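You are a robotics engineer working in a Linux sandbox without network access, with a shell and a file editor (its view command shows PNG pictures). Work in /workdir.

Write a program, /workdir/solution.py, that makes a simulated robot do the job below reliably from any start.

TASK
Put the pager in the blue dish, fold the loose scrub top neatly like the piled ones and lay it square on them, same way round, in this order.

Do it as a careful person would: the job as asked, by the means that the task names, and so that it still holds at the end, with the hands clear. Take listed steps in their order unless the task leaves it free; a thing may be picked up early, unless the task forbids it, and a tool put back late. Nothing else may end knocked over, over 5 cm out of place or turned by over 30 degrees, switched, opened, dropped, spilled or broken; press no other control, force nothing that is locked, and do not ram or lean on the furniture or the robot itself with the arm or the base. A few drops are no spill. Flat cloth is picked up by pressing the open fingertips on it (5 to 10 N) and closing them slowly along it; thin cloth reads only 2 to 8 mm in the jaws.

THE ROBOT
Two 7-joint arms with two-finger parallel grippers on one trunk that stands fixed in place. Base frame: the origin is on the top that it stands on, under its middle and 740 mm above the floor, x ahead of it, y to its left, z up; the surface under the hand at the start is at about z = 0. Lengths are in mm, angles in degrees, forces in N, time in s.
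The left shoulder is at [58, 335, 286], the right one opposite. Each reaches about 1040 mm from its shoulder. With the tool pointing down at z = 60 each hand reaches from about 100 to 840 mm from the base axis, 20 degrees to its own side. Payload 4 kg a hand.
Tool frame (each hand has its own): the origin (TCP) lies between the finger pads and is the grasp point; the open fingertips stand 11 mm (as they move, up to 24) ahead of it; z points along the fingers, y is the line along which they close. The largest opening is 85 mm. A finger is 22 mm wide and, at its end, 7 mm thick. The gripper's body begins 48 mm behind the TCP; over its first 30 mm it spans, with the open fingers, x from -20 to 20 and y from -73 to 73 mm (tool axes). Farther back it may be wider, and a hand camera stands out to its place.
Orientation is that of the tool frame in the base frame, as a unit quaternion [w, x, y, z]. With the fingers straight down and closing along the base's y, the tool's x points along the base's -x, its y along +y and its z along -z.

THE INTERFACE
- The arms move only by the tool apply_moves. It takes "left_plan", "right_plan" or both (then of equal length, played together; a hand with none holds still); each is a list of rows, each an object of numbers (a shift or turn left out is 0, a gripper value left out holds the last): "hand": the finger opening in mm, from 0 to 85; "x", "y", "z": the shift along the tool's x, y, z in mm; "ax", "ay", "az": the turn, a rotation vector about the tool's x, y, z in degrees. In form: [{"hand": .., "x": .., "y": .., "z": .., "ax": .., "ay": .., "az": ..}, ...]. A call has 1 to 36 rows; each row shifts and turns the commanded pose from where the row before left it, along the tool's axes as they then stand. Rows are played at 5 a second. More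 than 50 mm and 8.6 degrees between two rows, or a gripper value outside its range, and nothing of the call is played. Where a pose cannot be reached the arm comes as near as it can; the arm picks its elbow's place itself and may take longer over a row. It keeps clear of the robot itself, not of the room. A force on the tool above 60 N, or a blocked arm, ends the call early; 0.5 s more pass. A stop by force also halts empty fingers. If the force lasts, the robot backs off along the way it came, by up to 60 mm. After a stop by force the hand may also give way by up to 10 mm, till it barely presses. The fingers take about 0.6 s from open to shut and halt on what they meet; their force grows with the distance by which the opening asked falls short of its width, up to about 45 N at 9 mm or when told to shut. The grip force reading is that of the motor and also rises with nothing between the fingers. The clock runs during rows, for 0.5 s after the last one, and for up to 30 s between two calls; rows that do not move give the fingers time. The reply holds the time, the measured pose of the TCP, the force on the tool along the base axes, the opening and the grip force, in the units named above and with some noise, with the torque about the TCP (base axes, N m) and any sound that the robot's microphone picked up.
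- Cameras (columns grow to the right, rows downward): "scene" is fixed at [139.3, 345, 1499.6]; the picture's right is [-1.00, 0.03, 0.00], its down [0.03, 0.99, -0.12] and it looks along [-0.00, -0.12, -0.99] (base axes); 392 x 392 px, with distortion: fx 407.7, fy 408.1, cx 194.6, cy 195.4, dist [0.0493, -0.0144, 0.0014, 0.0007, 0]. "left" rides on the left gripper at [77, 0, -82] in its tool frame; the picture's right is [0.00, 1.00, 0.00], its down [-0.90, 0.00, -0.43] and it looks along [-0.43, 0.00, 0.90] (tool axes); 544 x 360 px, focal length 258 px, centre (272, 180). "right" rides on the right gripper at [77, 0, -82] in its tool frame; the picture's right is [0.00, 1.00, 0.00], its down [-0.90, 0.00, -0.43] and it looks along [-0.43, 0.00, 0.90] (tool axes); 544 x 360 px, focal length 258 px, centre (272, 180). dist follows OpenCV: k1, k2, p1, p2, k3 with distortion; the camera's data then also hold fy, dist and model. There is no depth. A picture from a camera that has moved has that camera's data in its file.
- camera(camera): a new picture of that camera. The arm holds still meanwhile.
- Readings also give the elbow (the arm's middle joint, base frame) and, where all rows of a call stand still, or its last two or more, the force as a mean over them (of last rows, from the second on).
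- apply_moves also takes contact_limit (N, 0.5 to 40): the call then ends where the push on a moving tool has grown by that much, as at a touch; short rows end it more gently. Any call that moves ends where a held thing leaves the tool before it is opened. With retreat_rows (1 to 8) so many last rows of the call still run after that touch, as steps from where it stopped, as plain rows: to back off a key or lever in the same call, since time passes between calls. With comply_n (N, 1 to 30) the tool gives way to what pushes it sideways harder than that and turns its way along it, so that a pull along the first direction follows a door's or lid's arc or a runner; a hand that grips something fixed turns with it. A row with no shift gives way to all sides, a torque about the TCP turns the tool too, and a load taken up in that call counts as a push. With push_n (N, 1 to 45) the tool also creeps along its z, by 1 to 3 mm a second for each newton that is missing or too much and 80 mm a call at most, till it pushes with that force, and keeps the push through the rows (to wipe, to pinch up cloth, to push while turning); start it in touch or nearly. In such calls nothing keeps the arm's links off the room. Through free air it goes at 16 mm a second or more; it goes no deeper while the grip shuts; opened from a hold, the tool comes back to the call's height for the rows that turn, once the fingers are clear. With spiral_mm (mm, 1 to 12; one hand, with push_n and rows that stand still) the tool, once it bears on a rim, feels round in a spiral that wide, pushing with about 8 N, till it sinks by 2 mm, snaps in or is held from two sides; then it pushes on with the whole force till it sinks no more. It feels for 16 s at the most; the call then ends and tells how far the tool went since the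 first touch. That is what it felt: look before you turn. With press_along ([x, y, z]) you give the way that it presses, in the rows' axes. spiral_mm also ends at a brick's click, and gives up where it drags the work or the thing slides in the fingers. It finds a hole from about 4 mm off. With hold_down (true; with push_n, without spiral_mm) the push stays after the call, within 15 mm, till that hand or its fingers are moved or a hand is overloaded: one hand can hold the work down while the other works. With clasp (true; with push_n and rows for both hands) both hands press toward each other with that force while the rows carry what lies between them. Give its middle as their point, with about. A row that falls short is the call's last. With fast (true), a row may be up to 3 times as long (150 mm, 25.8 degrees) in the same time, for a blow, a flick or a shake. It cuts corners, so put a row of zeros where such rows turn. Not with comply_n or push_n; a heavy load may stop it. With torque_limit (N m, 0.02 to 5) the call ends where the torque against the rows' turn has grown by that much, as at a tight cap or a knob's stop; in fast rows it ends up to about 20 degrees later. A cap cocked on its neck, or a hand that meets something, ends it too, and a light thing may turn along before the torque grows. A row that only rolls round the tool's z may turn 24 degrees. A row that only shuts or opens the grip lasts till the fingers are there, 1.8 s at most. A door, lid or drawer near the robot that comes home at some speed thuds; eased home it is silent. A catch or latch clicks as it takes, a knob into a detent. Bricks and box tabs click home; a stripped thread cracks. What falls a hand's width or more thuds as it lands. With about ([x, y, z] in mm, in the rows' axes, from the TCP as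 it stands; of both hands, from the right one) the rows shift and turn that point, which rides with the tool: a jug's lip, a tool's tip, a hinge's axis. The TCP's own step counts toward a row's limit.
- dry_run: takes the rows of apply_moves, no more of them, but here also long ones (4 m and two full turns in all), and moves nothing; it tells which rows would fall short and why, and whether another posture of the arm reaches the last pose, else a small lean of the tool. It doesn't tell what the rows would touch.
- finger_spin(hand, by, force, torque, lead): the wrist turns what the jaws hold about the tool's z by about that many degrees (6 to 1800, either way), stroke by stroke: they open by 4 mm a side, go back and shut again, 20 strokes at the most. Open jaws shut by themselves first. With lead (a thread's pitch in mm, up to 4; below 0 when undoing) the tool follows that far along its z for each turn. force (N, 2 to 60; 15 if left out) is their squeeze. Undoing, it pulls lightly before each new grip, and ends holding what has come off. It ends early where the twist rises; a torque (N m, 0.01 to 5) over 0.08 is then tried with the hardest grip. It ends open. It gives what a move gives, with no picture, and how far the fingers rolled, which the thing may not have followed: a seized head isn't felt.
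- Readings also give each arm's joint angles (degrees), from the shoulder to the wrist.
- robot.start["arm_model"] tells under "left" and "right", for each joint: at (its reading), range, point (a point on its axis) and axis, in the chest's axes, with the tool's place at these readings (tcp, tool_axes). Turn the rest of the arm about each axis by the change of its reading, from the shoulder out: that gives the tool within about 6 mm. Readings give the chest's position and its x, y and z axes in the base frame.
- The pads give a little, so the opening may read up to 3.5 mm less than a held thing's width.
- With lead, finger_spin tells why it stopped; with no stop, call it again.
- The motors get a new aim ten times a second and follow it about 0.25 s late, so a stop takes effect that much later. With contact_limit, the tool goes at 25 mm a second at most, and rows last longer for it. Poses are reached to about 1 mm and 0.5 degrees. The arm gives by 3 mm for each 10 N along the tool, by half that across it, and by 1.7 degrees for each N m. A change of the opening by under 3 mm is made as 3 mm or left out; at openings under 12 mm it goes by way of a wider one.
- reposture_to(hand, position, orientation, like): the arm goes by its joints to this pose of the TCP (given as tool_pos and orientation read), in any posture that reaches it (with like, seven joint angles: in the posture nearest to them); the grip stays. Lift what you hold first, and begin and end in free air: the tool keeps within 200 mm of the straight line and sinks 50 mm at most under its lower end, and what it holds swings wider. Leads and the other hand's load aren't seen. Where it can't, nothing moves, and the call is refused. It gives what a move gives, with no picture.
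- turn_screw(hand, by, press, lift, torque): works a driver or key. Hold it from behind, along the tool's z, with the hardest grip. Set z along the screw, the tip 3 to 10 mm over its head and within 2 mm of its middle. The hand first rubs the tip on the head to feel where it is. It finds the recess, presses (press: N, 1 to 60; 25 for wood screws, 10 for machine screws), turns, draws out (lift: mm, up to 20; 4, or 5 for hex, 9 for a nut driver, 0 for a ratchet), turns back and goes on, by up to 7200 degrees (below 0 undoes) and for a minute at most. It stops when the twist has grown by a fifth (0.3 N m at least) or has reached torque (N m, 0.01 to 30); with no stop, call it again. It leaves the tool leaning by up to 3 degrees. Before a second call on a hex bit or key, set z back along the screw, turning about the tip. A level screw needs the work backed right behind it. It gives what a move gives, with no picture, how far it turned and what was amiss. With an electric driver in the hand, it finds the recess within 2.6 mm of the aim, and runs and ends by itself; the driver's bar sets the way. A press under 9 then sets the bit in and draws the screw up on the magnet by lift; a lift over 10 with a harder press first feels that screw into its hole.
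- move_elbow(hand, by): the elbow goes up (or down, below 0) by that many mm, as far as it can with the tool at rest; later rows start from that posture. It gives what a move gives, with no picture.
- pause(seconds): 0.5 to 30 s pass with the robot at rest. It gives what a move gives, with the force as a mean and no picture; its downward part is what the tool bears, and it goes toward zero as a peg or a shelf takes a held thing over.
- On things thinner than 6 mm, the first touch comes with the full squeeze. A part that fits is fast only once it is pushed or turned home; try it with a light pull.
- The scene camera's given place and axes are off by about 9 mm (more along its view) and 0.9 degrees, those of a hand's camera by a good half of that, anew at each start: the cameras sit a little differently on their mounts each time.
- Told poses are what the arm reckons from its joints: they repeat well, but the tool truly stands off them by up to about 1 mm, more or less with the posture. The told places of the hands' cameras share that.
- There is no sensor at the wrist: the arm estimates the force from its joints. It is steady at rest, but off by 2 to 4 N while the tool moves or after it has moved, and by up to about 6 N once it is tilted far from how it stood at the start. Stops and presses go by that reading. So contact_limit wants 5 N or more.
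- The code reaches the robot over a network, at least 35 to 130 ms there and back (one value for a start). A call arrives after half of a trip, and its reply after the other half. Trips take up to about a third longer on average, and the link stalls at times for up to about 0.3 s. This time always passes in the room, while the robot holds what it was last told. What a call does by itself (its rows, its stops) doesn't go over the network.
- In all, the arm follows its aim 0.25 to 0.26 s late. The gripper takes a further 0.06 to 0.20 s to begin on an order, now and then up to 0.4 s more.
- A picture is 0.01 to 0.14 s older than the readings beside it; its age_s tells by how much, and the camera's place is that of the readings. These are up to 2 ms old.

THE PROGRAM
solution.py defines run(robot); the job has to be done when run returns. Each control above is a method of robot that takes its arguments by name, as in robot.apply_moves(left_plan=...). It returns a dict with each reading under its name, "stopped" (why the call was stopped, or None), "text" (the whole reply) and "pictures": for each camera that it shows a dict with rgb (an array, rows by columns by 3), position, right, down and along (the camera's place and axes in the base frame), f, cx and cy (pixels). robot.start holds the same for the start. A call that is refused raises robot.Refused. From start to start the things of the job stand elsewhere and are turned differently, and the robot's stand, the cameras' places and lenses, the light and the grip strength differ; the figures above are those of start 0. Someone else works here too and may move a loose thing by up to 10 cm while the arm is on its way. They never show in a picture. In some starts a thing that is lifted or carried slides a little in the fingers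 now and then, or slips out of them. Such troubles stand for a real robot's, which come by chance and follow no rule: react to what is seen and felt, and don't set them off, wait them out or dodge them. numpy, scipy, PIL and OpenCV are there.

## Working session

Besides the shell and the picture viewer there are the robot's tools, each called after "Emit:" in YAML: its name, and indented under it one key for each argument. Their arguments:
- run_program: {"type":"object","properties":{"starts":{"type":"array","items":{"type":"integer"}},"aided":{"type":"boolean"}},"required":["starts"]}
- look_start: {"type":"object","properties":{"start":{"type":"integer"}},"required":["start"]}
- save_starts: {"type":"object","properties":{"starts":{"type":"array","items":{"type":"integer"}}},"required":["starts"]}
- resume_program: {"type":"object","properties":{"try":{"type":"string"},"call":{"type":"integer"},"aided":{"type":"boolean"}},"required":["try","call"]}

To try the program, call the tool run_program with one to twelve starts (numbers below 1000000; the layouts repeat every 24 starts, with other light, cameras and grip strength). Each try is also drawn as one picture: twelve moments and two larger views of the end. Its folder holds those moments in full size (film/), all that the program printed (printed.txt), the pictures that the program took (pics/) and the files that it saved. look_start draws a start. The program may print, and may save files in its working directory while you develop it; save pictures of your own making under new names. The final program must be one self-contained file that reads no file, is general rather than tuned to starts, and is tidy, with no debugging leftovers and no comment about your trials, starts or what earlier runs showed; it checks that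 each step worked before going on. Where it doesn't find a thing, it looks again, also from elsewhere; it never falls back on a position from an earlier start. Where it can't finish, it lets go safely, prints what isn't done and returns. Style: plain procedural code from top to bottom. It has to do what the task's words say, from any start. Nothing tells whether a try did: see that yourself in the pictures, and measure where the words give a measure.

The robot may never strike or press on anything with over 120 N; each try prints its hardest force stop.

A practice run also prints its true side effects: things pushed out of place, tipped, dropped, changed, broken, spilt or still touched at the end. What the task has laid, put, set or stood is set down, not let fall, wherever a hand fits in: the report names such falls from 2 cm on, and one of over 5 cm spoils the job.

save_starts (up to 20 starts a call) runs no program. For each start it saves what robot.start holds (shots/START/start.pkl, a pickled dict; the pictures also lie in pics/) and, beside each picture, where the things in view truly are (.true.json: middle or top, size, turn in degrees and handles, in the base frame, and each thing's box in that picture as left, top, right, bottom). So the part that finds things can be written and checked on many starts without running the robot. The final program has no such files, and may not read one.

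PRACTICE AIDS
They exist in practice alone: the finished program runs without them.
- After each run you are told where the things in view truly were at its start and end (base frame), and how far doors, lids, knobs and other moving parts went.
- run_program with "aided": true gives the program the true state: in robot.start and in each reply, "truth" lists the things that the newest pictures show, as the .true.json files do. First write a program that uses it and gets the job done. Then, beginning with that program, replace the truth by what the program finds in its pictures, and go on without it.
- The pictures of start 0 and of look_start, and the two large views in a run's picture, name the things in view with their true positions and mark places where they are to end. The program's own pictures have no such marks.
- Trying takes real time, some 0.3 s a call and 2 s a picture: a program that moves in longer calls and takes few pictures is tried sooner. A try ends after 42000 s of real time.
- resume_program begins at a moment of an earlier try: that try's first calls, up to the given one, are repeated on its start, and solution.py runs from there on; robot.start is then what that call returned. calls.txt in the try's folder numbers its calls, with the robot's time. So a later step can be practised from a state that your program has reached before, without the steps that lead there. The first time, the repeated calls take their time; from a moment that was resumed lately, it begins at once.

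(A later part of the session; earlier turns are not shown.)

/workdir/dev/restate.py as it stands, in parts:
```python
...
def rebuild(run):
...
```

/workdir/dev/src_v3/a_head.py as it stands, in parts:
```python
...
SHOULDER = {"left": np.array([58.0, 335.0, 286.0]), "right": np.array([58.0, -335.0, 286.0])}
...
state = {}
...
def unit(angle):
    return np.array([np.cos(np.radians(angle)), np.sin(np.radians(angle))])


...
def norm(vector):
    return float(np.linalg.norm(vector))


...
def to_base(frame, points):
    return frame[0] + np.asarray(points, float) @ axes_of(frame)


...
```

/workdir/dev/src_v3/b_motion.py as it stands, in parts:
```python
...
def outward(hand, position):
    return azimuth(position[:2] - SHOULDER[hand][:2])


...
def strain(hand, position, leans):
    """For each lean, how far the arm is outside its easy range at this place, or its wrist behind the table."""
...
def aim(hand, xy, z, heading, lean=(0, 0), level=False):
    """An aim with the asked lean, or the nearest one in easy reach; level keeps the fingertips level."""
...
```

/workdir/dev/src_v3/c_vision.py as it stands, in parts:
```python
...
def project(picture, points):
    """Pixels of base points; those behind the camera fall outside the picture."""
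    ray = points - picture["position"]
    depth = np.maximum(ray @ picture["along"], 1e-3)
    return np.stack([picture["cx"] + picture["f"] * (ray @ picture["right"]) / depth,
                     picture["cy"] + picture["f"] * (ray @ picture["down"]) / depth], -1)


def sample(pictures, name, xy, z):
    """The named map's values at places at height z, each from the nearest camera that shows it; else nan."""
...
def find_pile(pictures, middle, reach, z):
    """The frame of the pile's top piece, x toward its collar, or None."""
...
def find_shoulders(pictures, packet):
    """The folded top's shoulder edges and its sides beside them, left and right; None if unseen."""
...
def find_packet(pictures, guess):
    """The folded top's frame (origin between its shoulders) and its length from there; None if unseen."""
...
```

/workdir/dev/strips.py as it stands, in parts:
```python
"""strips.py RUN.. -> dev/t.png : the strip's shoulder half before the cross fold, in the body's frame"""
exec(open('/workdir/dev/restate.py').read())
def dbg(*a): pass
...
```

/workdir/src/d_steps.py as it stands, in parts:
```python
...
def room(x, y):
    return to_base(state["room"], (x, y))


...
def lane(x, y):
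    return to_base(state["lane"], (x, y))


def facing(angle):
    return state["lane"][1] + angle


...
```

```bash
cd /workdir; cmp solution.py dev/final_v3.py && echo same; python3 dev/fin.py 068_start300:394,-320,90 068_start301:367,-321,87; cat runs/068_start300/printed.txt
```

```text
same
068_start300 seen-true [ 2.5 -2.1] -0.1
   pile x -178..176 y -140..140 | fold -177 left 137/140 right -137/-140 | L 354 W 280
   end  x -189..173 y -141..146 | fold -187 left 142/145 right -140/-141 | L 362 W 287
068_start301 seen-true [ 4.2 -2.9] 0.9
   pile x -178..177 y -140..142 | fold -176 left 134/141 right -140/-138 | L 355 W 282
   end  x -187..175 y -155..154 | fold -186 left 144/153 right -151/-139 | L 363 W 309
The pager is in the dish and the folded top lies on the pile.
```

View /workdir/dev/t.png

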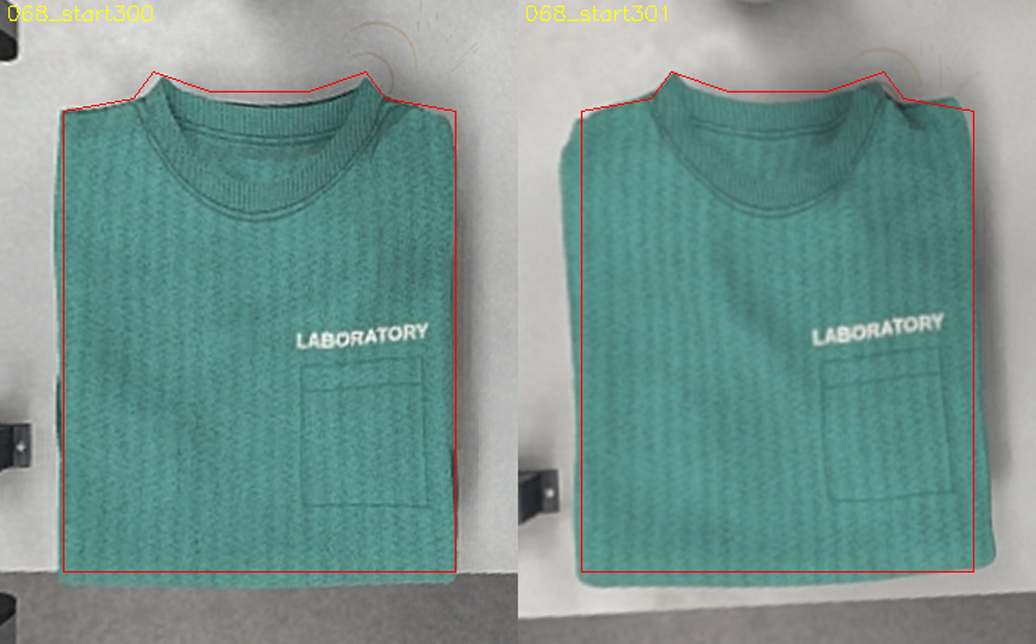

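```bash
cd /workdir; awk '{printf "%s:%s ", $1, substr($4,1,3)}' runs/068_start300/calls.txt; echo; awk '{printf "%s:%s ", $1, substr($4,1,3)}' runs/068_start301/calls.txt; echo; ls runs/068_start300/pics/*.png | xargs -n1 basename | tr '\n' ' '
```

```text
1:app 2:cam 3:cam 4:app 5:cam 6:cam 7:app 8:cam 9:cam 10:app 11:rep 12:app 13:cam 14:app 15:app 16:app 17:app 18:app 19:cam 20:app 21:app 22:app 23:app 24:app 25:app 26:rep 27:cam 28:app 29:cam 30:app 31:app 32:app 33:app 34:cam 35:app 36:app 37:app 38:app 39:app 40:cam 41:app 42:cam 43:app 44:cam 45:app 46:app 47:app 48:app 49:cam 50:app 51:app 52:app 53:app 54:cam 55:app 56:app 57:app 58:app 59:app 60:app 61:app 62:app 63:cam 64:cam 65:app 66:app 67:app 68:app 69:app 70:app 71:app 72:app 73:cam 74:cam 75:app 76:app 77:app 78:app 79:app 80:app 81:app 82:cam 83:cam 84:app 85:app 86:app 87:app 88:cam 89:cam 90:app 91:app 92:app 93:app 94:app 95:app 96:app 97:app 98:app 99:rep 100:cam 101:app 102:cam 103:cam 104:app 105:cam 106:cam 107:app 108:app 109:app 110:app 111:app 112:app 113:app 114:app 115:app 116:app 117:cam 
1:app 2:cam 3:cam 4:app 5:app 6:cam 7:app 8:app 9:app 10:app 11:app 12:cam 13:app 14:app 15:app 16:app 17:app 18:cam 19:app 20:cam 21:app 22:cam 23:app 24:app 25:app 26:app 27:cam 28:app 29:app 30:app 31:app 32:cam 33:app 34:app 35:app 36:app 37:app 38:app 39:app 40:app 41:cam 42:cam 43:app 44:app 45:app 46:app 47:app 48:app 49:app 50:app 51:cam 52:cam 53:app 54:app 55:app 56:app 57:app 58:app 59:app 60:cam 61:cam 62:app 63:app 64:app 65:app 66:cam 67:cam 68:app 69:app 70:app 71:app 72:app 73:app 74:app 75:app 76:app 77:cam 78:app 79:rep 80:cam 81:cam 82:app 83:cam 84:cam 85:app 86:app 87:app 88:app 89:app 90:app 91:app 92:app 93:app 94:app 95:cam 
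000_left.png 000_right.png 000_scene.png 003_left.png 004_right.png 007_left.png 008_right.png 011_left.png 012_right.png 019_left.png 027_left.png 037_left.png 039_left.png 045_left.png 052_left.png 054_left.png 057_right.png 064_left.png 070_right.png 083_left.png 084_right.png 095_left.png 096_right.png 106_left.png 107_right.png 114_left.png 115_right.png 128_right.png 130_right.png 131_left.png 133_left.png 134_right.png 148_right.png 
```

Emit:
run_program:
  starts: [302,303]

```text
start 302: the program ran to its end; ended at 228 s after 97 calls; force stops 0; side effects: none; picture: runs/069_start302/film.png
truly, at the start (base frame, mm): pager middle [136.0, -50.0, 10.0], turned 125.0 degrees; dish top [347.0, 670.0, 4.0], turned 58.0 degrees; teal scrub top middle [326.0, 270.0, 7.0], its own corners (two of the hem, then the upper outer ends) [[574.0, 408.0, 2.0], [377.0, -47.0, 2.0], [393.0, -36.0, 5.0], [277.0, 330.0, 9.0]], the middle of its top edge [511.0, 331.0, 6.0], 49% lying open; blue dish middle [347.0, 670.0, 13.0], turned 58.0 degrees; folded teal scrub top middle [337.0, -324.0, 49.0], turned 92.0 degrees; folded teal scrub top middle [328.0, -322.0, 29.0], turned 93.0 degrees; folded teal scrub top middle [322.0, -326.0, 9.0], turned 90.0 degrees
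truly, at the end (base frame, mm): pager middle [345.0, 670.0, 14.0], turned -122.0 degrees; dish top [347.0, 670.0, 4.0], turned 58.0 degrees; teal scrub top middle [338.0, -333.0, 72.0], its own corners (two of the hem, then the upper outer ends) [[211.0, -394.0, 68.0], [201.0, -263.0, 63.0], [275.0, -386.0, 76.0], [251.0, -441.0, 69.0]], the middle of its top edge [165.0, -320.0, 60.0], 28% lying open; folded teal scrub top middle [337.0, -324.0, 49.0], turned 92.0 degrees; folded teal scrub top middle [328.0, -322.0, 29.0], turned 93.0 degrees; folded teal scrub top middle [322.0, -326.0, 9.0], turned 90.0 degrees
The pager is in the dish and the folded top lies on the pile.

start 303: the program ran to its end; ended at 261 s after 109 calls; force stops 0; side effects: none; picture: runs/069_start303/film.png
truly, at the start (base frame, mm): pager middle [455.0, -462.0, 10.0], turned -171.0 degrees; dish top [127.0, 195.0, 4.0], turned 138.0 degrees; teal scrub top middle [319.0, -69.0, 7.0], its own corners (two of the hem, then the upper outer ends) [[405.0, 202.0, 2.0], [573.0, -264.0, 2.0], [578.0, -245.0, 5.0], [242.0, -59.0, 9.0]], the middle of its top edge [412.0, 102.0, 6.0], 49% lying open; folded teal scrub top middle [725.0, -490.0, 49.0], turned 149.0 degrees; folded teal scrub top middle [715.0, -492.0, 29.0], turned 150.0 degrees; folded teal scrub top middle [719.0, -503.0, 9.0], turned 147.0 degrees; blue dish middle [127.0, 195.0, 13.0], turned 138.0 degrees
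truly, at the end (base frame, mm): pager middle [126.0, 196.0, 14.0], turned 137.0 degrees; dish top [128.0, 196.0, 4.0], turned 138.0 degrees; teal scrub top middle [740.0, -470.0, 72.0], its own corners (two of the hem, then the upper outer ends) [[723.0, -581.0, 83.0], [634.0, -530.0, 74.0], [738.0, -546.0, 65.0], [796.0, -523.0, 70.0]], the middle of its top edge [649.0, -617.0, 61.0], 30% lying open; folded teal scrub top middle [725.0, -491.0, 49.0], turned 149.0 degrees; folded teal scrub top middle [715.0, -492.0, 29.0], turned 150.0 degrees; blue dish middle [128.0, 196.0, 13.0], turned 138.0 degrees; folded teal scrub top middle [719.0, -503.0, 9.0], turned 147.0 degrees
The pager is in the dish and the folded top lies on the pile.
```

```bash
cd /workdir; cmp solution.py dev/final_v3.py && echo same; python3 dev/fin.py 069_start302:337,-324,92 069_start303:725,-491,149; cat runs/069_start30[23]/printed.txt
```

```text
same
069_start302 seen-true [ 2.2 -1.3] 0.4
   pile x -178..176 y -140..141 | fold -177 left 135/140 right -139/-138 | L 354 W 280
   end  x -170..190 y -147..151 | fold -169 left 149/145 right -139/-137 | L 361 W 298
069_start303 seen-true [  4.7 -12.7] 0.2
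   pile x -178..176 y -141..143 | fold -177 left 138/142 right -139/-139 | L 354 W 283
   end  x -193..172 y -145..167 | fold -191 left 166/150 right -140/-143 | L 365 W 312
The pager is in the dish and the folded top lies on the pile.
The pager is in the dish and the folded top lies on the pile.
```

View /workdir/dev/t.png

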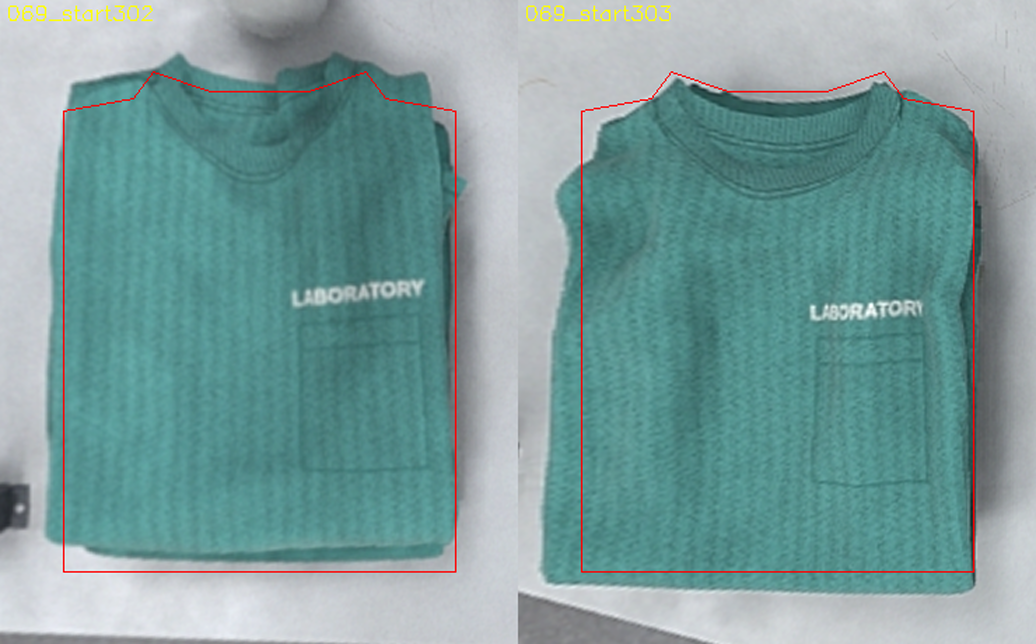

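```bash
cd /workdir; python3 - <<'E'
import cv2,numpy as np
ims=[]
for r in ('069_start302','069_start303'):
    a=cv2.imread(f'runs/{r}/film.png'); print(a.shape); h=a.shape[0]
    ims.append(a[int(h*0.55):])
w=min(i.shape[1] for i in ims)
cv2.imwrite('dev/t.png',np.vstack([i[:,:w] for i in ims]))
E
cat dev/restate.py | head -30; ls runs/069_start302/pics/*.png | xargs -n1 basename | tr '\n' ' '
```

```text
(1000, 1280, 3)
(1000, 1280, 3)
"""restate.py RUN.. : rebuild state6.pk / state8.pk of a final-build run from its pictures (for debug resumes)"""
exec(open('/workdir/dev/off.py').read())
def pics_of(run):
    out=[]; E={'left':[],'right':[]}
    for f in sorted(glob.glob(f'/workdir/runs/{run}/pics/*.png')):
        h=f.split('_')[-1][:-4]
        if h=='scene' or '/000_' in f: continue
        p=raw(f); pose=tool_of(p)
        if len(E[h])<3:
            e=mount_error(p,pose,85.2)
            if e is not None: E[h].append(e)
        out.append((f.split('/')[-1],h,p,pose))
    return [(n,h,prepare(p,pose,85.2,np.median(E[h],0)),pose) for n,h,p,pose in out],E
def rebuild(run):
    P,E=pics_of(run); S=[P[0][2],P[1][2]]; state.clear()
    state['mount errors']=E; state['edge']=find_table_edge(S); pile=find_pile(S,(450,0),850,50) or find_pile([q[2] for q in P[2:4]],(450,0),850,50)
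    for n,h,p,pose in P[2:]:
        if h=='right' and 400<pose[0][2]<470:
            q=find_pile([p],pile[0],420,50)
            if q: pile=q; break
    set_room(state['edge'],pile); dish=find_dish(S,(450,0),850) or find_dish([q[2] for q in P[2:6]],(450,0),850)
    for n,h,p,pose in P[2:12]:
        if 200<pose[0][2]<240: dish=find_dish([p],dish[0] if dish else pose[0][:2],300) or dish
    state['dish']=dish; state['pile height']=57.5; set_lane(); state['body']=(lane(135,666),facing(90))
    return P
if __name__=='__main__' and sys.argv[0].endswith('restate.py'):
    for run in sys.argv[1:]:
        P=rebuild(run); print(run,state['lane'],state['side'],state['pile'])
        pickle.dump(dict(state),open(f'/workdir/runs/{run}/state6.pk','wb'))
        if state['side']<0: state['packet']=(room(-160,215),state['room'][1]+176)
000_left.png 000_right.png 000_scene.png 003_left.png 004_right.png 007_left.png 008_right.png 012_left.png 019_left.png 026_left.png 028_left.png 031_right.png 038_left.png 045_right.png 057_left.png 058_right.png 071_left.png 072_right.png 082_left.png 083_right.png 089_left.png 090_right.png 104_right.png 106_right.png 107_left.png 110_left.png 111_right.png 124_right.png 
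```

View /workdir/dev/t.png

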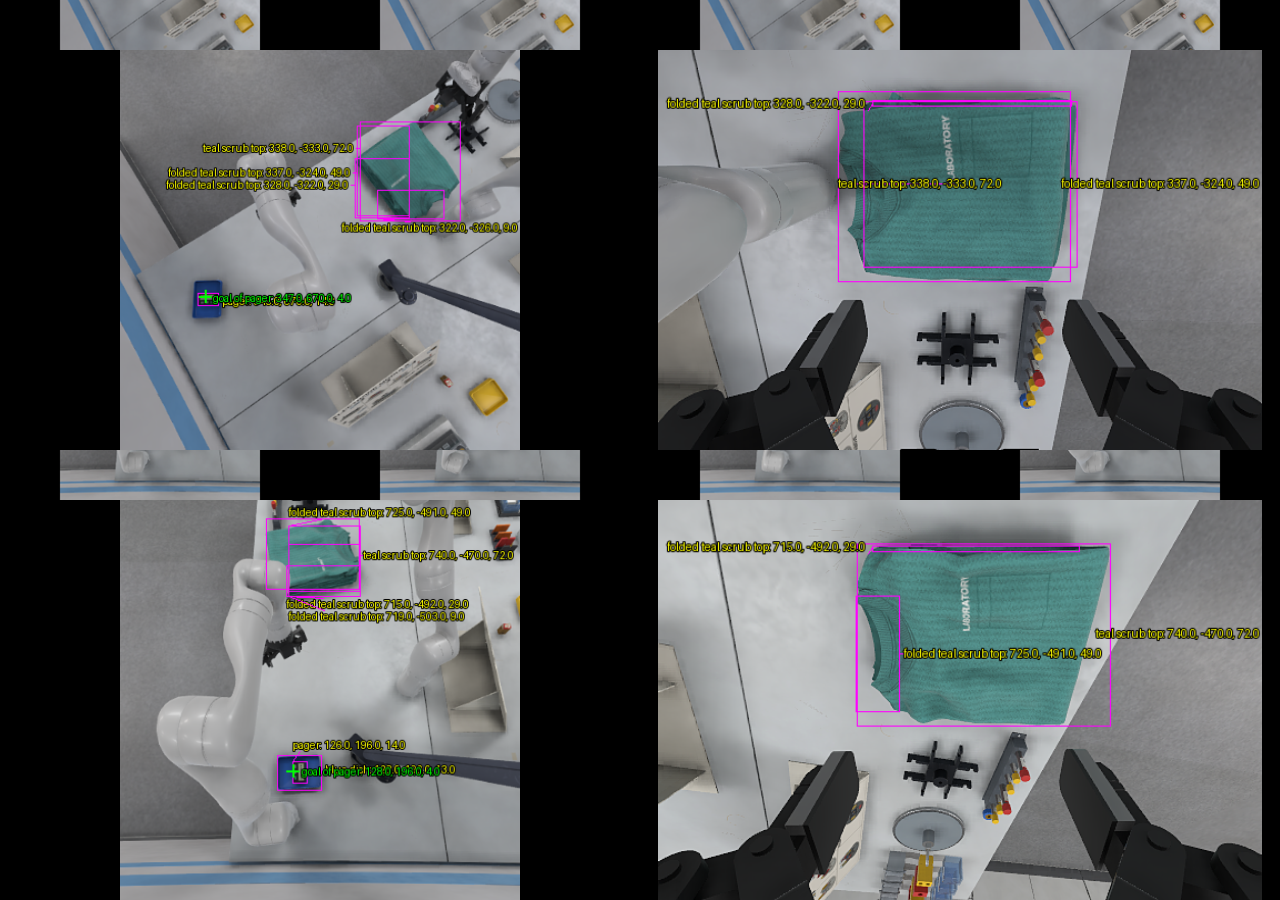

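```bash
cd /workdir; cat > dev/pk.py <<'E'
import sys; runs=sys.argv[1:]; sys.argv=['x']
exec(open('/workdir/dev/restate.py').read())
ims=[]
for run in runs:
    P=rebuild(run); os.chdir('/tmp')
    L=[q for q in P if q[1]=='left']; pic=L[-2][2]
    s=state['side']; guess=(room(-275,238),state['room'][1]+36) if s>0 else (room(-160,215),state['room'][1]+176)
    packet,length=find_packet([pic],guess)
    R=[q for q in P if q[1]=='right']
    sh=find_shoulders([L[-1][2],R[-2][2]],packet)
    piles=[find_pile([q[2]],state['pile'][0],420,47) for q in R[-4:-2]]
    print(run,'length %.0f'%length,'shoulders',sh.ravel(),'piles',[(p[0].round(),round(p[1],1)) for p in piles])
    X,Y=np.meshgrid(np.arange(60,-400,-1.),np.arange(185,-185,-1.),indexing='ij'); cells=to_base(packet,np.stack([X,Y],-1))
    px=project(pic,np.concatenate([cells,np.full(X.shape+(1,),12.)],-1)).astype('f4')
    im=cv2.remap(pic['rgb'],px[...,0],px[...,1],cv2.INTER_CUBIC).astype('f4'); im=np.clip(im*140/np.median(pic['rgb'][...,1][pic['cloth']>.5]),0,255).astype('u1')[...,::-1].copy()
    cv2.putText(im,run,(4,14),0,.5,(0,0,255),1); ims.append(im)
cv2.imwrite('/workdir/dev/t.png',np.hstack(ims))
E
python3 dev/pk.py 068_start300 068_start301 069_start302 069_start303 2>&1 | tail
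```

```text
068_start300 length 361 shoulders [   0.5  148.5    4.5 -142.5] piles [(array([ 396., -319.]), np.float64(179.6)), (array([ 392., -318.]), np.float64(179.8))]
  packet L 368 W 292 292 [[   5.5  149.5]
 [   4.5 -143.5]]
068_start301 length 351 shoulders [  -4.5  148.5   -1.5 -146.5] piles [(array([ 369., -318.]), np.float64(177.7)), (array([ 363., -318.]), np.float64(178.0))]
  packet L 378 W 280 284 [[   5.5  145.5]
 [   4.5 -143.5]]
069_start302 length 361 shoulders [  -0.5  147.5   -4.5 -140.5] piles [(array([ 335., -321.]), np.float64(182.2)), (array([ 335., -323.]), np.float64(182.4))]
  packet L 378 W 296 288 [[  -4.5  147.5]
 [   3.5 -141.5]]
069_start303 length 355 shoulders [  -5.5  147.5    3.5 -141.5] piles [(array([ 731., -489.]), np.float64(238.8)), (array([ 712., -488.]), np.float64(239.1))]
```

View /workdir/dev/t.png

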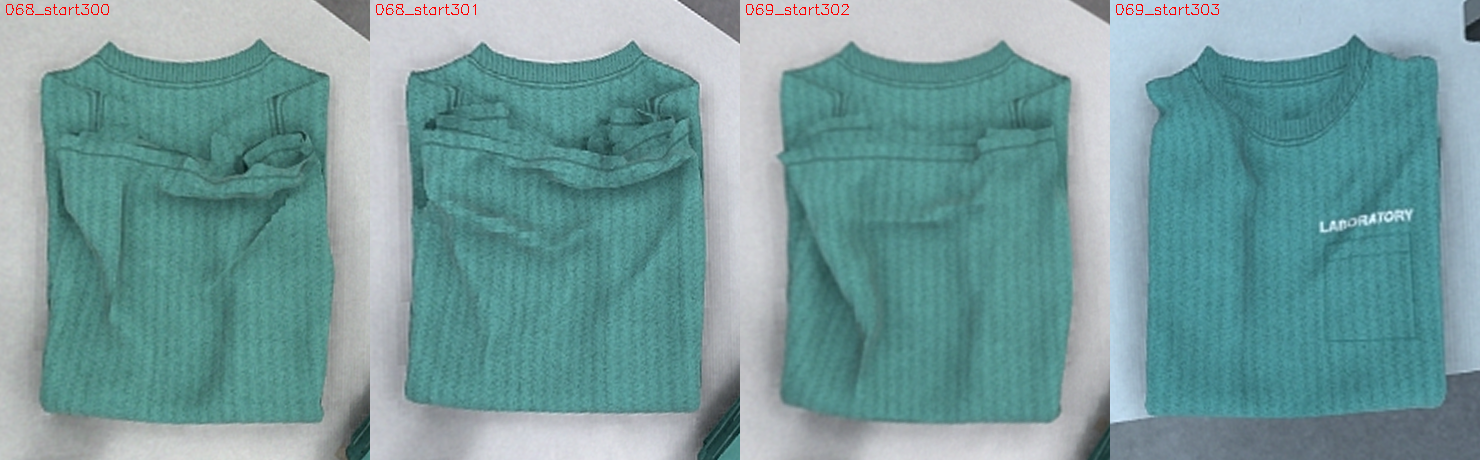

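Emit:
run_program:
  starts: [304,305,306,307,308,309]

```text
start 304: the program ran to its end; ended at 268 s after 117 calls; force stops 0; side effects: none; picture: runs/070_start304/film.png
truly, at the start (base frame, mm): pager middle [467.0, -475.0, 10.0], turned 148.0 degrees; dish top [76.0, 154.0, 4.0], turned 146.0 degrees; teal scrub top middle [306.0, -88.0, 7.0], its own corners (two of the hem, then the upper outer ends) [[390.0, 183.0, 2.0], [561.0, -282.0, 2.0], [565.0, -263.0, 5.0], [228.0, -79.0, 9.0]], the middle of its top edge [397.0, 83.0, 6.0], 49% lying open; folded teal scrub top middle [765.0, -453.0, 49.0], turned 144.0 degrees; folded teal scrub top middle [758.0, -459.0, 29.0], turned 145.0 degrees; folded teal scrub top middle [762.0, -469.0, 9.0], turned 142.0 degrees
truly, at the end (base frame, mm): pager middle [59.0, 148.0, 14.0], turned -32.0 degrees; dish top [56.0, 151.0, 4.0], turned 149.0 degrees; teal scrub top middle [784.0, -444.0, 72.0], its own corners (two of the hem, then the upper outer ends) [[773.0, -560.0, 76.0], [666.0, -486.0, 71.0], [766.0, -495.0, 67.0], [855.0, -519.0, 68.0]], the middle of its top edge [666.0, -564.0, 61.0], 30% lying open; folded teal scrub top middle [765.0, -453.0, 49.0], turned 144.0 degrees; folded teal scrub top middle [758.0, -459.0, 29.0], turned 145.0 degrees; folded teal scrub top middle [762.0, -469.0, 9.0], turned 142.0 degrees
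Stopped: the top does not lie square on the pile. Not done: checking that it lies square.

start 305: the program ran to its end; ended at 231 s after 97 calls; force stops 0; side effects: none; picture: runs/070_start305/film.png
truly, at the start (base frame, mm): pager middle [180.0, -106.0, 10.0], turned 93.0 degrees; dish top [389.0, 662.0, 4.0], turned 88.0 degrees; teal scrub top middle [327.0, 241.0, 7.0], its own corners (two of the hem, then the upper outer ends) [[579.0, 374.0, 2.0], [370.0, -76.0, 2.0], [387.0, -66.0, 5.0], [279.0, 303.0, 9.0]], the middle of its top edge [513.0, 298.0, 6.0], 49% lying open; folded teal scrub top middle [379.0, -295.0, 49.0], turned 95.0 degrees; blue dish middle [389.0, 662.0, 13.0], turned 88.0 degrees; folded teal scrub top middle [370.0, -297.0, 29.0], turned 96.0 degrees; folded teal scrub top middle [365.0, -301.0, 9.0], turned 93.0 degrees
truly, at the end (base frame, mm): pager middle [391.0, 662.0, 14.0], turned -92.0 degrees; dish top [389.0, 663.0, 4.0], turned 88.0 degrees; teal scrub top middle [402.0, -306.0, 70.0], its own corners (two of the hem, then the upper outer ends) [[280.0, -377.0, 67.0], [288.0, -254.0, 67.0], [338.0, -352.0, 77.0], [316.0, -422.0, 73.0]], the middle of its top edge [218.0, -315.0, 61.0], 30% lying open; folded teal scrub top middle [379.0, -295.0, 49.0], turned 95.0 degrees; folded teal scrub top middle [370.0, -297.0, 29.0], turned 96.0 degrees; folded teal scrub top middle [365.0, -301.0, 9.0], turned 93.0 degrees
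The pager is in the dish and the folded top lies on the pile.

start 306: the program ran to its end; ended at 223 s after 94 calls; force stops 0; side effects: none; picture: runs/070_start306/film.png
truly, at the start (base frame, mm): pager middle [178.0, -82.0, 10.0], turned 89.0 degrees; dish top [269.0, 613.0, 4.0], turned 58.0 degrees; teal scrub top middle [327.0, 241.0, 7.0], its own corners (two of the hem, then the upper outer ends) [[579.0, 374.0, 2.0], [370.0, -76.0, 2.0], [387.0, -66.0, 5.0], [279.0, 303.0, 9.0]], the middle of its top edge [513.0, 298.0, 6.0], 49% lying open; blue dish middle [269.0, 613.0, 13.0], turned 58.0 degrees; folded teal scrub top middle [350.0, -319.0, 49.0], turned 90.0 degrees; folded teal scrub top middle [341.0, -315.0, 29.0], turned 91.0 degrees; folded teal scrub top middle [334.0, -318.0, 9.0], turned 88.0 degrees
truly, at the end (base frame, mm): pager middle [271.0, 613.0, 14.0], turned -122.0 degrees; dish top [269.0, 613.0, 4.0], turned 58.0 degrees; teal scrub top middle [366.0, -323.0, 71.0], its own corners (two of the hem, then the upper outer ends) [[228.0, -387.0, 68.0], [242.0, -248.0, 68.0], [321.0, -354.0, 79.0], [272.0, -427.0, 69.0]], the middle of its top edge [199.0, -316.0, 68.0], 29% lying open; folded teal scrub top middle [350.0, -319.0, 49.0], turned 90.0 degrees; folded teal scrub top middle [341.0, -315.0, 29.0], turned 91.0 degrees; folded teal scrub top middle [334.0, -318.0, 9.0], turned 88.0 degrees
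The pager is in the dish and the folded top lies on the pile.

start 307: the program ran to its end; ended at 258 s after 112 calls; force stops 0; side effects: none; picture: runs/070_start307/film.png
truly, at the start (base frame, mm): pager middle [428.0, -456.0, 10.0], turned 155.0 degrees; dish top [46.0, 163.0, 4.0], turned 144.0 degrees; teal scrub top middle [305.0, -89.0, 7.0], its own corners (two of the hem, then the upper outer ends) [[371.0, 188.0, 2.0], [572.0, -265.0, 2.0], [575.0, -246.0, 5.0], [227.0, -84.0, 9.0]], the middle of its top edge [385.0, 88.0, 6.0], 49% lying open; folded teal scrub top middle [751.0, -487.0, 49.0], turned 151.0 degrees; folded teal scrub top middle [740.0, -487.0, 29.0], turned 152.0 degrees; folded teal scrub top middle [744.0, -497.0, 9.0], turned 149.0 degrees
truly, at the end (base frame, mm): pager middle [47.0, 164.0, 14.0], turned -36.0 degrees; dish top [46.0, 164.0, 4.0], turned 144.0 degrees; teal scrub top middle [759.0, -463.0, 73.0], its own corners (two of the hem, then the upper outer ends) [[743.0, -570.0, 69.0], [665.0, -526.0, 81.0], [757.0, -544.0, 71.0], [832.0, -515.0, 68.0]], the middle of its top edge [693.0, -562.0, 61.0], 27% lying open; folded teal scrub top middle [751.0, -487.0, 49.0], turned 151.0 degrees; folded teal scrub top middle [740.0, -487.0, 29.0], turned 152.0 degrees; folded teal scrub top middle [744.0, -497.0, 9.0], turned 149.0 degrees
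The pager is in the dish and the folded top lies on the pile.

start 308: the program ran to its end; ended at 244 s after 99 calls; force stops 0; side effects: none; picture: runs/070_start308/film.png
truly, at the start (base frame, mm): pager middle [114.0, -29.0, 10.0], turned 87.0 degrees; dish top [208.0, 620.0, 4.0], turned 112.0 degrees; teal scrub top middle [287.0, 248.0, 7.0], its own corners (two of the hem, then the upper outer ends) [[528.0, 398.0, 2.0], [353.0, -66.0, 2.0], [368.0, -54.0, 5.0], [234.0, 306.0, 9.0]], the middle of its top edge [468.0, 317.0, 6.0], 49% lying open; blue dish middle [208.0, 620.0, 13.0], turned 112.0 degrees
truly, at the end (base frame, mm): pager middle [208.0, 617.0, 14.0], turned -68.0 degrees; dish top [208.0, 620.0, 4.0], turned 112.0 degrees; teal scrub top middle [413.0, -307.0, 71.0], its own corners (two of the hem, then the upper outer ends) [[273.0, -373.0, 67.0], [275.0, -239.0, 69.0], [347.0, -353.0, 76.0], [327.0, -418.0, 72.0]], the middle of its top edge [238.0, -296.0, 61.0], 28% lying open; folded teal scrub top middle [398.0, -302.0, 49.0], turned 90.0 degrees; folded teal scrub top middle [388.0, -298.0, 29.0], turned 91.0 degrees; folded teal scrub top middle [381.0, -301.0, 9.0], turned 89.0 degrees
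The pager is in the dish and the folded top lies on the pile.

start 309: the program ran to its end; ended at 217 s after 95 calls; force stops 0; side effects: none; picture: runs/070_start309/film.png
truly, at the start (base frame, mm): pager middle [174.0, -117.0, 10.0], turned 79.0 degrees; dish top [435.0, 658.0, 4.0], turned 53.0 degrees; teal scrub top middle [331.0, 283.0, 7.0], its own corners (two of the hem, then the upper outer ends) [[587.0, 407.0, 2.0], [363.0, -36.0, 2.0], [380.0, -26.0, 5.0], [285.0, 347.0, 9.0]], the middle of its top edge [519.0, 333.0, 6.0], 49% lying open; blue dish middle [435.0, 658.0, 13.0], turned 53.0 degrees
truly, at the end (base frame, mm): pager middle [433.0, 655.0, 14.0], turned -127.0 degrees; dish top [435.0, 658.0, 4.0], turned 53.0 degrees; teal scrub top middle [323.0, 129.0, 11.0], its own corners (two of the hem, then the upper outer ends) [[475.0, 149.0, 16.0], [371.0, 303.0, 10.0], [407.0, 136.0, 5.0], [454.0, 113.0, 9.0]], the middle of its top edge [471.0, 244.0, 2.0], 31% lying open; blue dish middle [435.0, 658.0, 13.0], turned 53.0 degrees
Stopped: the fingers could not pinch up the cloth. Not done: laying it on the pile, checking that it lies square.
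```

```bash
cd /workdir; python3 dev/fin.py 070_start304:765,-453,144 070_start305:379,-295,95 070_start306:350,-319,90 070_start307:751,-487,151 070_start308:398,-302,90
```

```text
070_start304 seen-true [ 3.1 -3.8] 0.0
   pile x -179..177 y -141..145 | fold -178 left 141/145 right -141/-140 | L 356 W 287
   end  x -189..178 y -148..189 | fold -187 left 182/154 right -143/-143 | L 366 W 336
070_start305 seen-true [ 2.7 -1.1] 0.4
   pile x -178..177 y -140..141 | fold -177 left 135/140 right -139/-139 | L 355 W 281
   end  x -190..175 y -142..164 | fold -187 left 161/153 right -139/-135 | L 364 W 306
070_start306 seen-true [-1.3 -1.5] 0.4
   pile x -178..176 y -140..140 | fold -177 left 136/140 right -139/-138 | L 354 W 280
   end  x -184..177 y -152..150 | fold -182 left 144/147 right -149/-140 | L 361 W 302
070_start307 seen-true [-2.4 -4.7] 0.5
   pile x -178..178 y -143..146 | fold -177 left 141/145 right -142/-140 | L 356 W 289
   end  x -193..171 y -150..158 | fold -190 left 154/143 right -149/-143 | L 364 W 308
070_start308 seen-true [-0.  -7.3] 0.7
   pile x -178..176 y -140..140 | fold -177 left 135/140 right -139/-138 | L 354 W 280
   end  x -176..175 y -153..153 | fold -175 left 152/145 right -145/-143 | L 351 W 306
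```

View /workdir/dev/t.png

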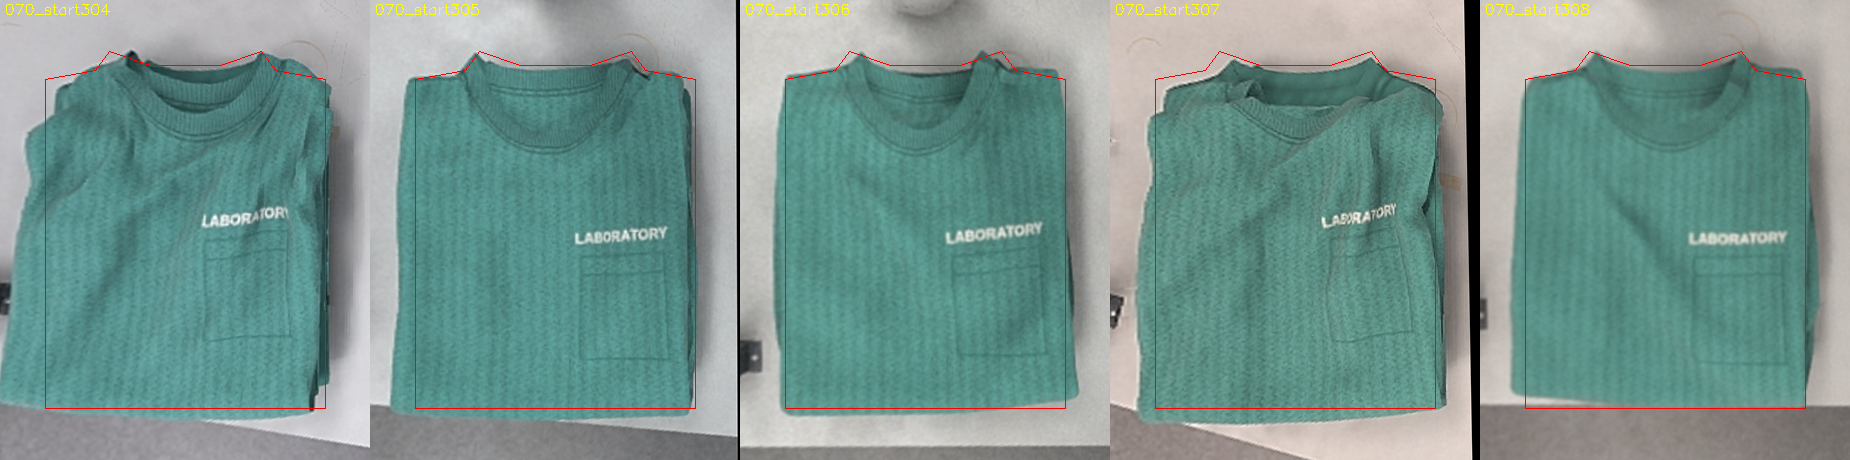

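```bash
cd /workdir; awk '$1>72{printf "%s:%s:%s ", $1, $2, substr($4,1,3)}' runs/070_start309/calls.txt; echo; ls runs/070_start309/pics/*.png | xargs -n1 basename | tail -9 | tr '\n' ' '; ls runs/070_start309/film; python3 - <<'E'
import cv2,glob,numpy as np
f=sorted(glob.glob('/workdir/runs/070_start309/pics/*.png'))[-3:]
a=[cv2.imread(x) for x in f]
b=cv2.imread('/workdir/runs/070_start309/film.png')[600:]
top=np.hstack(a); b=cv2.resize(b,(top.shape[1],int(b.shape[0]*top.shape[1]/b.shape[1])))
cv2.imwrite('/workdir/dev/t.png',np.vstack([top,b]))
E
```

```text
73:173.6:app 74:175.0:app 75:178.4:app 76:179.6:app 77:183.4:app 78:183.5:cam 79:189.2:app 80:189.3:cam 81:189.5:cam 82:195.1:app 83:195.2:cam 84:195.3:cam 85:197.0:app 86:200.4:app 87:201.2:app 88:202.8:app 89:206.2:app 90:207.0:app 91:208.5:app 92:211.9:app 93:213.5:app 94:215.6:app 95:216.8:app 
078_left.png 079_right.png 086_left.png 087_right.png 100_right.png 102_right.png 103_left.png 106_left.png 107_right.png 00_0s.png
01_14s.png
02_38s.png
03_53s.png
04_67s.png
05_83s.png
06_108s.png
07_127s.png
08_142s.png
09_163s.png
10_195s.png
11_217s.png
```

View /workdir/dev/t.png

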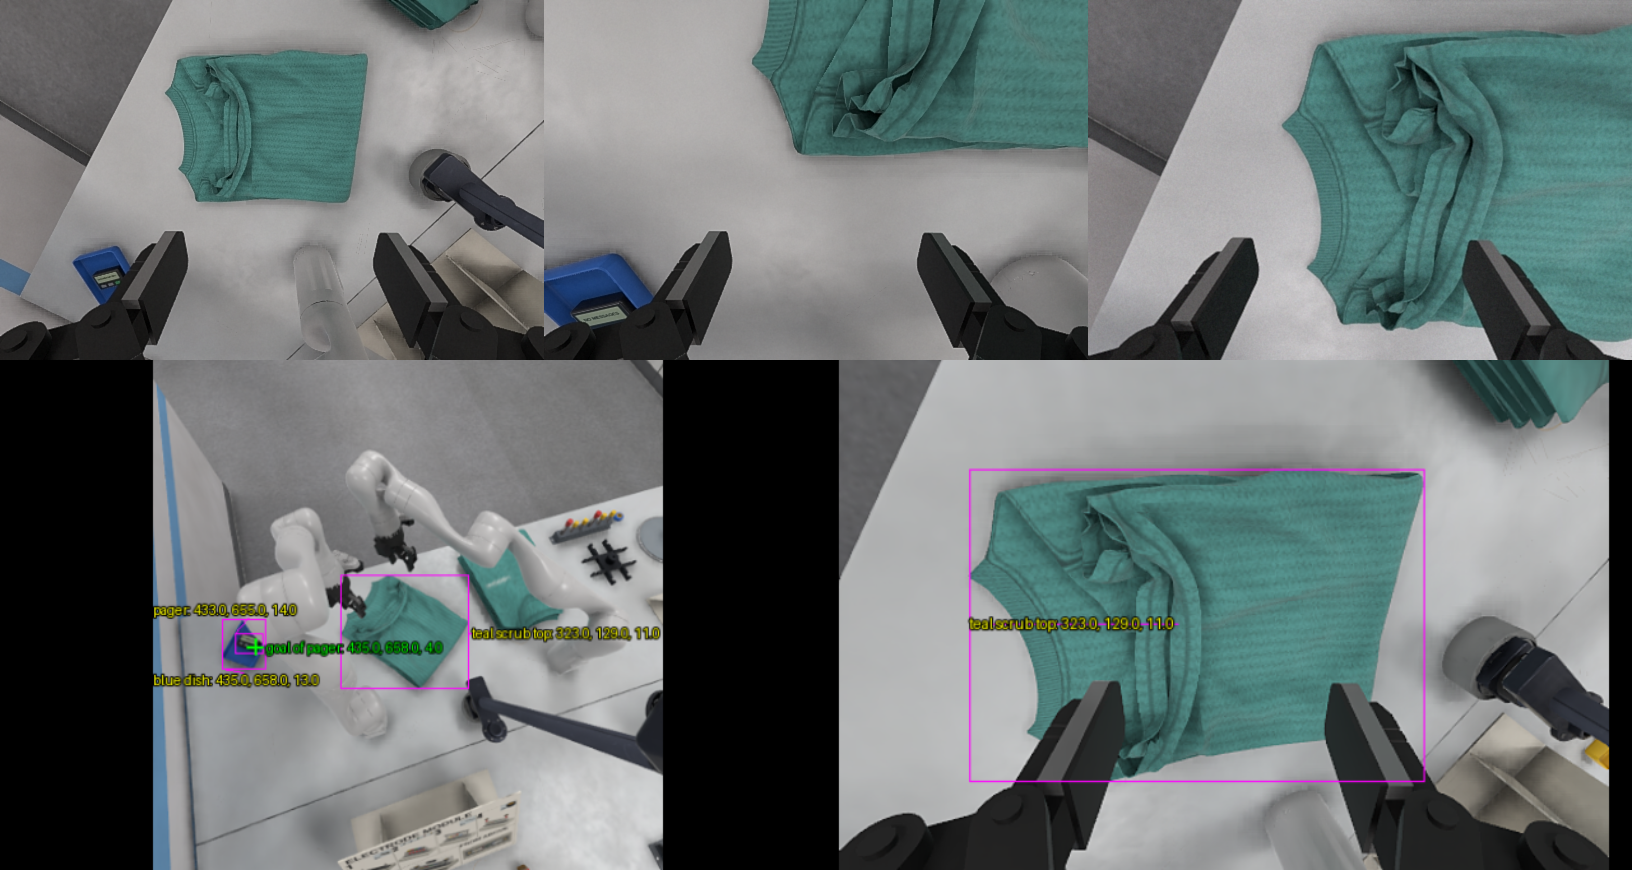

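```bash
cd /workdir; for r in 070_start308 070_start306 068_start301; do tail -13 runs/$r/calls.txt | awk '{printf "%.1f:%s ", $2-p, substr($4,1,3); p=$2}'; echo; done; cat > /tmp/t2.py <<'E'
import sys; sys.argv=['x']
exec(open('/workdir/dev/restate.py').read())
for run in ['070_start309','070_start308','070_start306']:
    P=rebuild(run); os.chdir('/tmp')
    L=[q for q in P if q[1]=='left']; R=[q for q in P if q[1]=='right']; pic=L[-2][2]
    guess=(room(-275,238),state['room'][1]+36)
    packet,length=find_packet([pic],guess)
    rr=R[-1] if run.endswith('309') else R[-2]
    sh=find_shoulders([L[-1][2],rr[2]],packet); fr=(to_base(packet,sh.mean(0)),packet[1]); half=(sh[0,1]-sh[1,1])/2-42
    print(run,'lane',state['lane'],'room',state['room'],'packet',fr,round(length),'hover L',L[-1][3][0].round(),'R',rr[3][0].round())
    for h,y,q in (('left',half,L[-1]),('right',-half,rr)):
        t=aim(h,to_base(fr,(-72,y)),22,fr[1]-90,10*unit(fr[1]+180),level=True); print('  ',h,t.round(),'strain',round(float(strain(h,t[:3],t[None,4:])[0])**.5),'dist',round(norm(t[:2]-SHOULDER[h][:2])),'rel',round(t[3]-outward(h,t)),'hover z axis',q[3][1][:,2].round(2))
E
python3 /tmp/t2.py 2>&1 | grep -v "packet L\|^ \[\|outline"
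```

```text
212.1:cam 0.1:cam 3.6:app 3.9:app 3.6:app 2.2:app 3.8:app 2.6:app 1.2:app 2.8:app 1.1:app 6.4:app 0.2:cam 
190.9:cam 0.1:cam 4.0:app 3.4:app 3.6:app 2.9:app 3.7:app 2.4:app 1.9:app 3.6:app 1.1:app 5.6:app 0.1:cam 
197.7:cam 0.1:cam 4.0:app 3.8:app 3.7:app 3.1:app 4.3:app 3.3:app 1.2:app 2.5:app 1.0:app 5.7:app 0.1:cam 
070_start309 lane (array([173., -87.]), 2.0) room (array([ 604. , -119.2]), np.float64(0.0)) packet (array([467.4, 247.7]), 36.57302423159931) 353 hover L [351. 343. 141.] R [472. 180. 139.]
   left [349. 287.  22. -53.  -8.  -6.] strain 0 dist 295 rel -44 hover z axis [ 0.  0. -1.]
   right [470. 123.  22. -53.  -8.  -6.] strain 0 dist 616 rel -101 hover z axis [-0. -0. -1.]
070_start308 lane (array([ 170., -114.]), 2.0) room (array([ 609. , -144.7]), np.float64(-0.40000000000000013)) packet (array([458.8, 209. ]), 39.39072418212891) 355 hover L [342. 296. 139.] R [472. 140. 139.]
   left [338. 242.  22. -51.  -8.  -6.] strain 0 dist 295 rel -32 hover z axis [ 0. -0. -1.]
   right [468.  84.  22. -51.  -8.  -6.] strain 0 dist 586 rel -96 hover z axis [-0.  0. -1.]
070_start306 lane (array([ 170., -123.]), 0.0) room (array([ 605.4, -168.8]), np.float64(-0.20000000000000018)) packet (array([463.2, 172.8]), 35.50339038991663) 360 hover L [354. 274. 140.] R [470. 105. 142.]
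   left [343. 218.  22. -54.  -8.  -6.] strain 0 dist 308 rel -32 hover z axis [-0.  0. -1.]
   right [466.  44.  22. -54.  -8.  -6.] strain 0 dist 557 rel -97 hover z axis [ 0.  0. -1.]
```

```bash
cd /workdir; cat > dev/pk2.py <<'E'
import sys; runs=sys.argv[1:]; sys.argv=['x']
exec(open('/workdir/dev/restate.py').read())
rows=[]
for run in runs:
    P=rebuild(run); os.chdir('/tmp')
    L=[q for q in P if q[1]=='left']; R=[q for q in P if q[1]=='right']
    def flat(pics,frame,xs,z):
        X,Y=np.meshgrid(xs,np.arange(200,-200,-1.),indexing='ij'); cells=to_base(frame,np.stack([X,Y],-1))
        for p in pics:
            for c in range(3): p['c%d'%c]=np.where(np.isnan(p['cloth']),np.nan,p['rgb'][...,c]*140./np.median(p['rgb'][...,1][p['cloth']>.5])).astype('f4')
        im=np.nan_to_num(np.stack([sample(pics,'c%d'%c,cells,z) for c in (2,1,0)],-1)).clip(0,255).astype('u1')
        im[:,[60,340]]=(0,0,255); return im
    guess=(room(-160,215),state['room'][1]+176); packet,length=find_packet([L[-2][2]],guess)
    body=(lane(135,666),facing(90))
    ims=[flat([L[-4][2],R[-6][2]],body,np.arange(60,-700,-1.),6), np.vstack([flat([L[-2][2]],packet,np.arange(60,-400,-1.),12),flat([L[-1][2],R[-2][2]],packet,np.arange(60,-240,-1.),10)])]
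    cv2.putText(ims[0],run,(4,14),0,.5,(0,0,255),1); rows+=ims; print(run,'len',round(length),find_shoulders([L[-1][2],R[-2][2]],packet).ravel(), 'lane',state['lane'])
cv2.imwrite('/workdir/dev/t.png',cv2.resize(np.hstack(rows),None,fx=.8,fy=.8,interpolation=cv2.INTER_AREA))
E
python3 dev/pk2.py 069_start303 070_start304 070_start307 2>&1 | grep -v "^ \[\|outline"
```

```text
  packet L 378 W 296 288 [[  -4.5  147.5]
069_start303 len 355 [  -5.5  147.5    3.5 -141.5] lane (array([  86., -459.]), -14.0)
  packet L 356 W 293 293 [[   8.5  126.5]
070_start304 len 349 [ -15.5  131.5   -1.5 -135.5] lane (array([ 113., -474.]), -9.0)
  packet L 378 W 287 287 [[  -8.5  149.5]
070_start307 len 352 [  -4.5  148.5    3.5 -138.5] lane (array([ 134., -492.]), -3.0)
```

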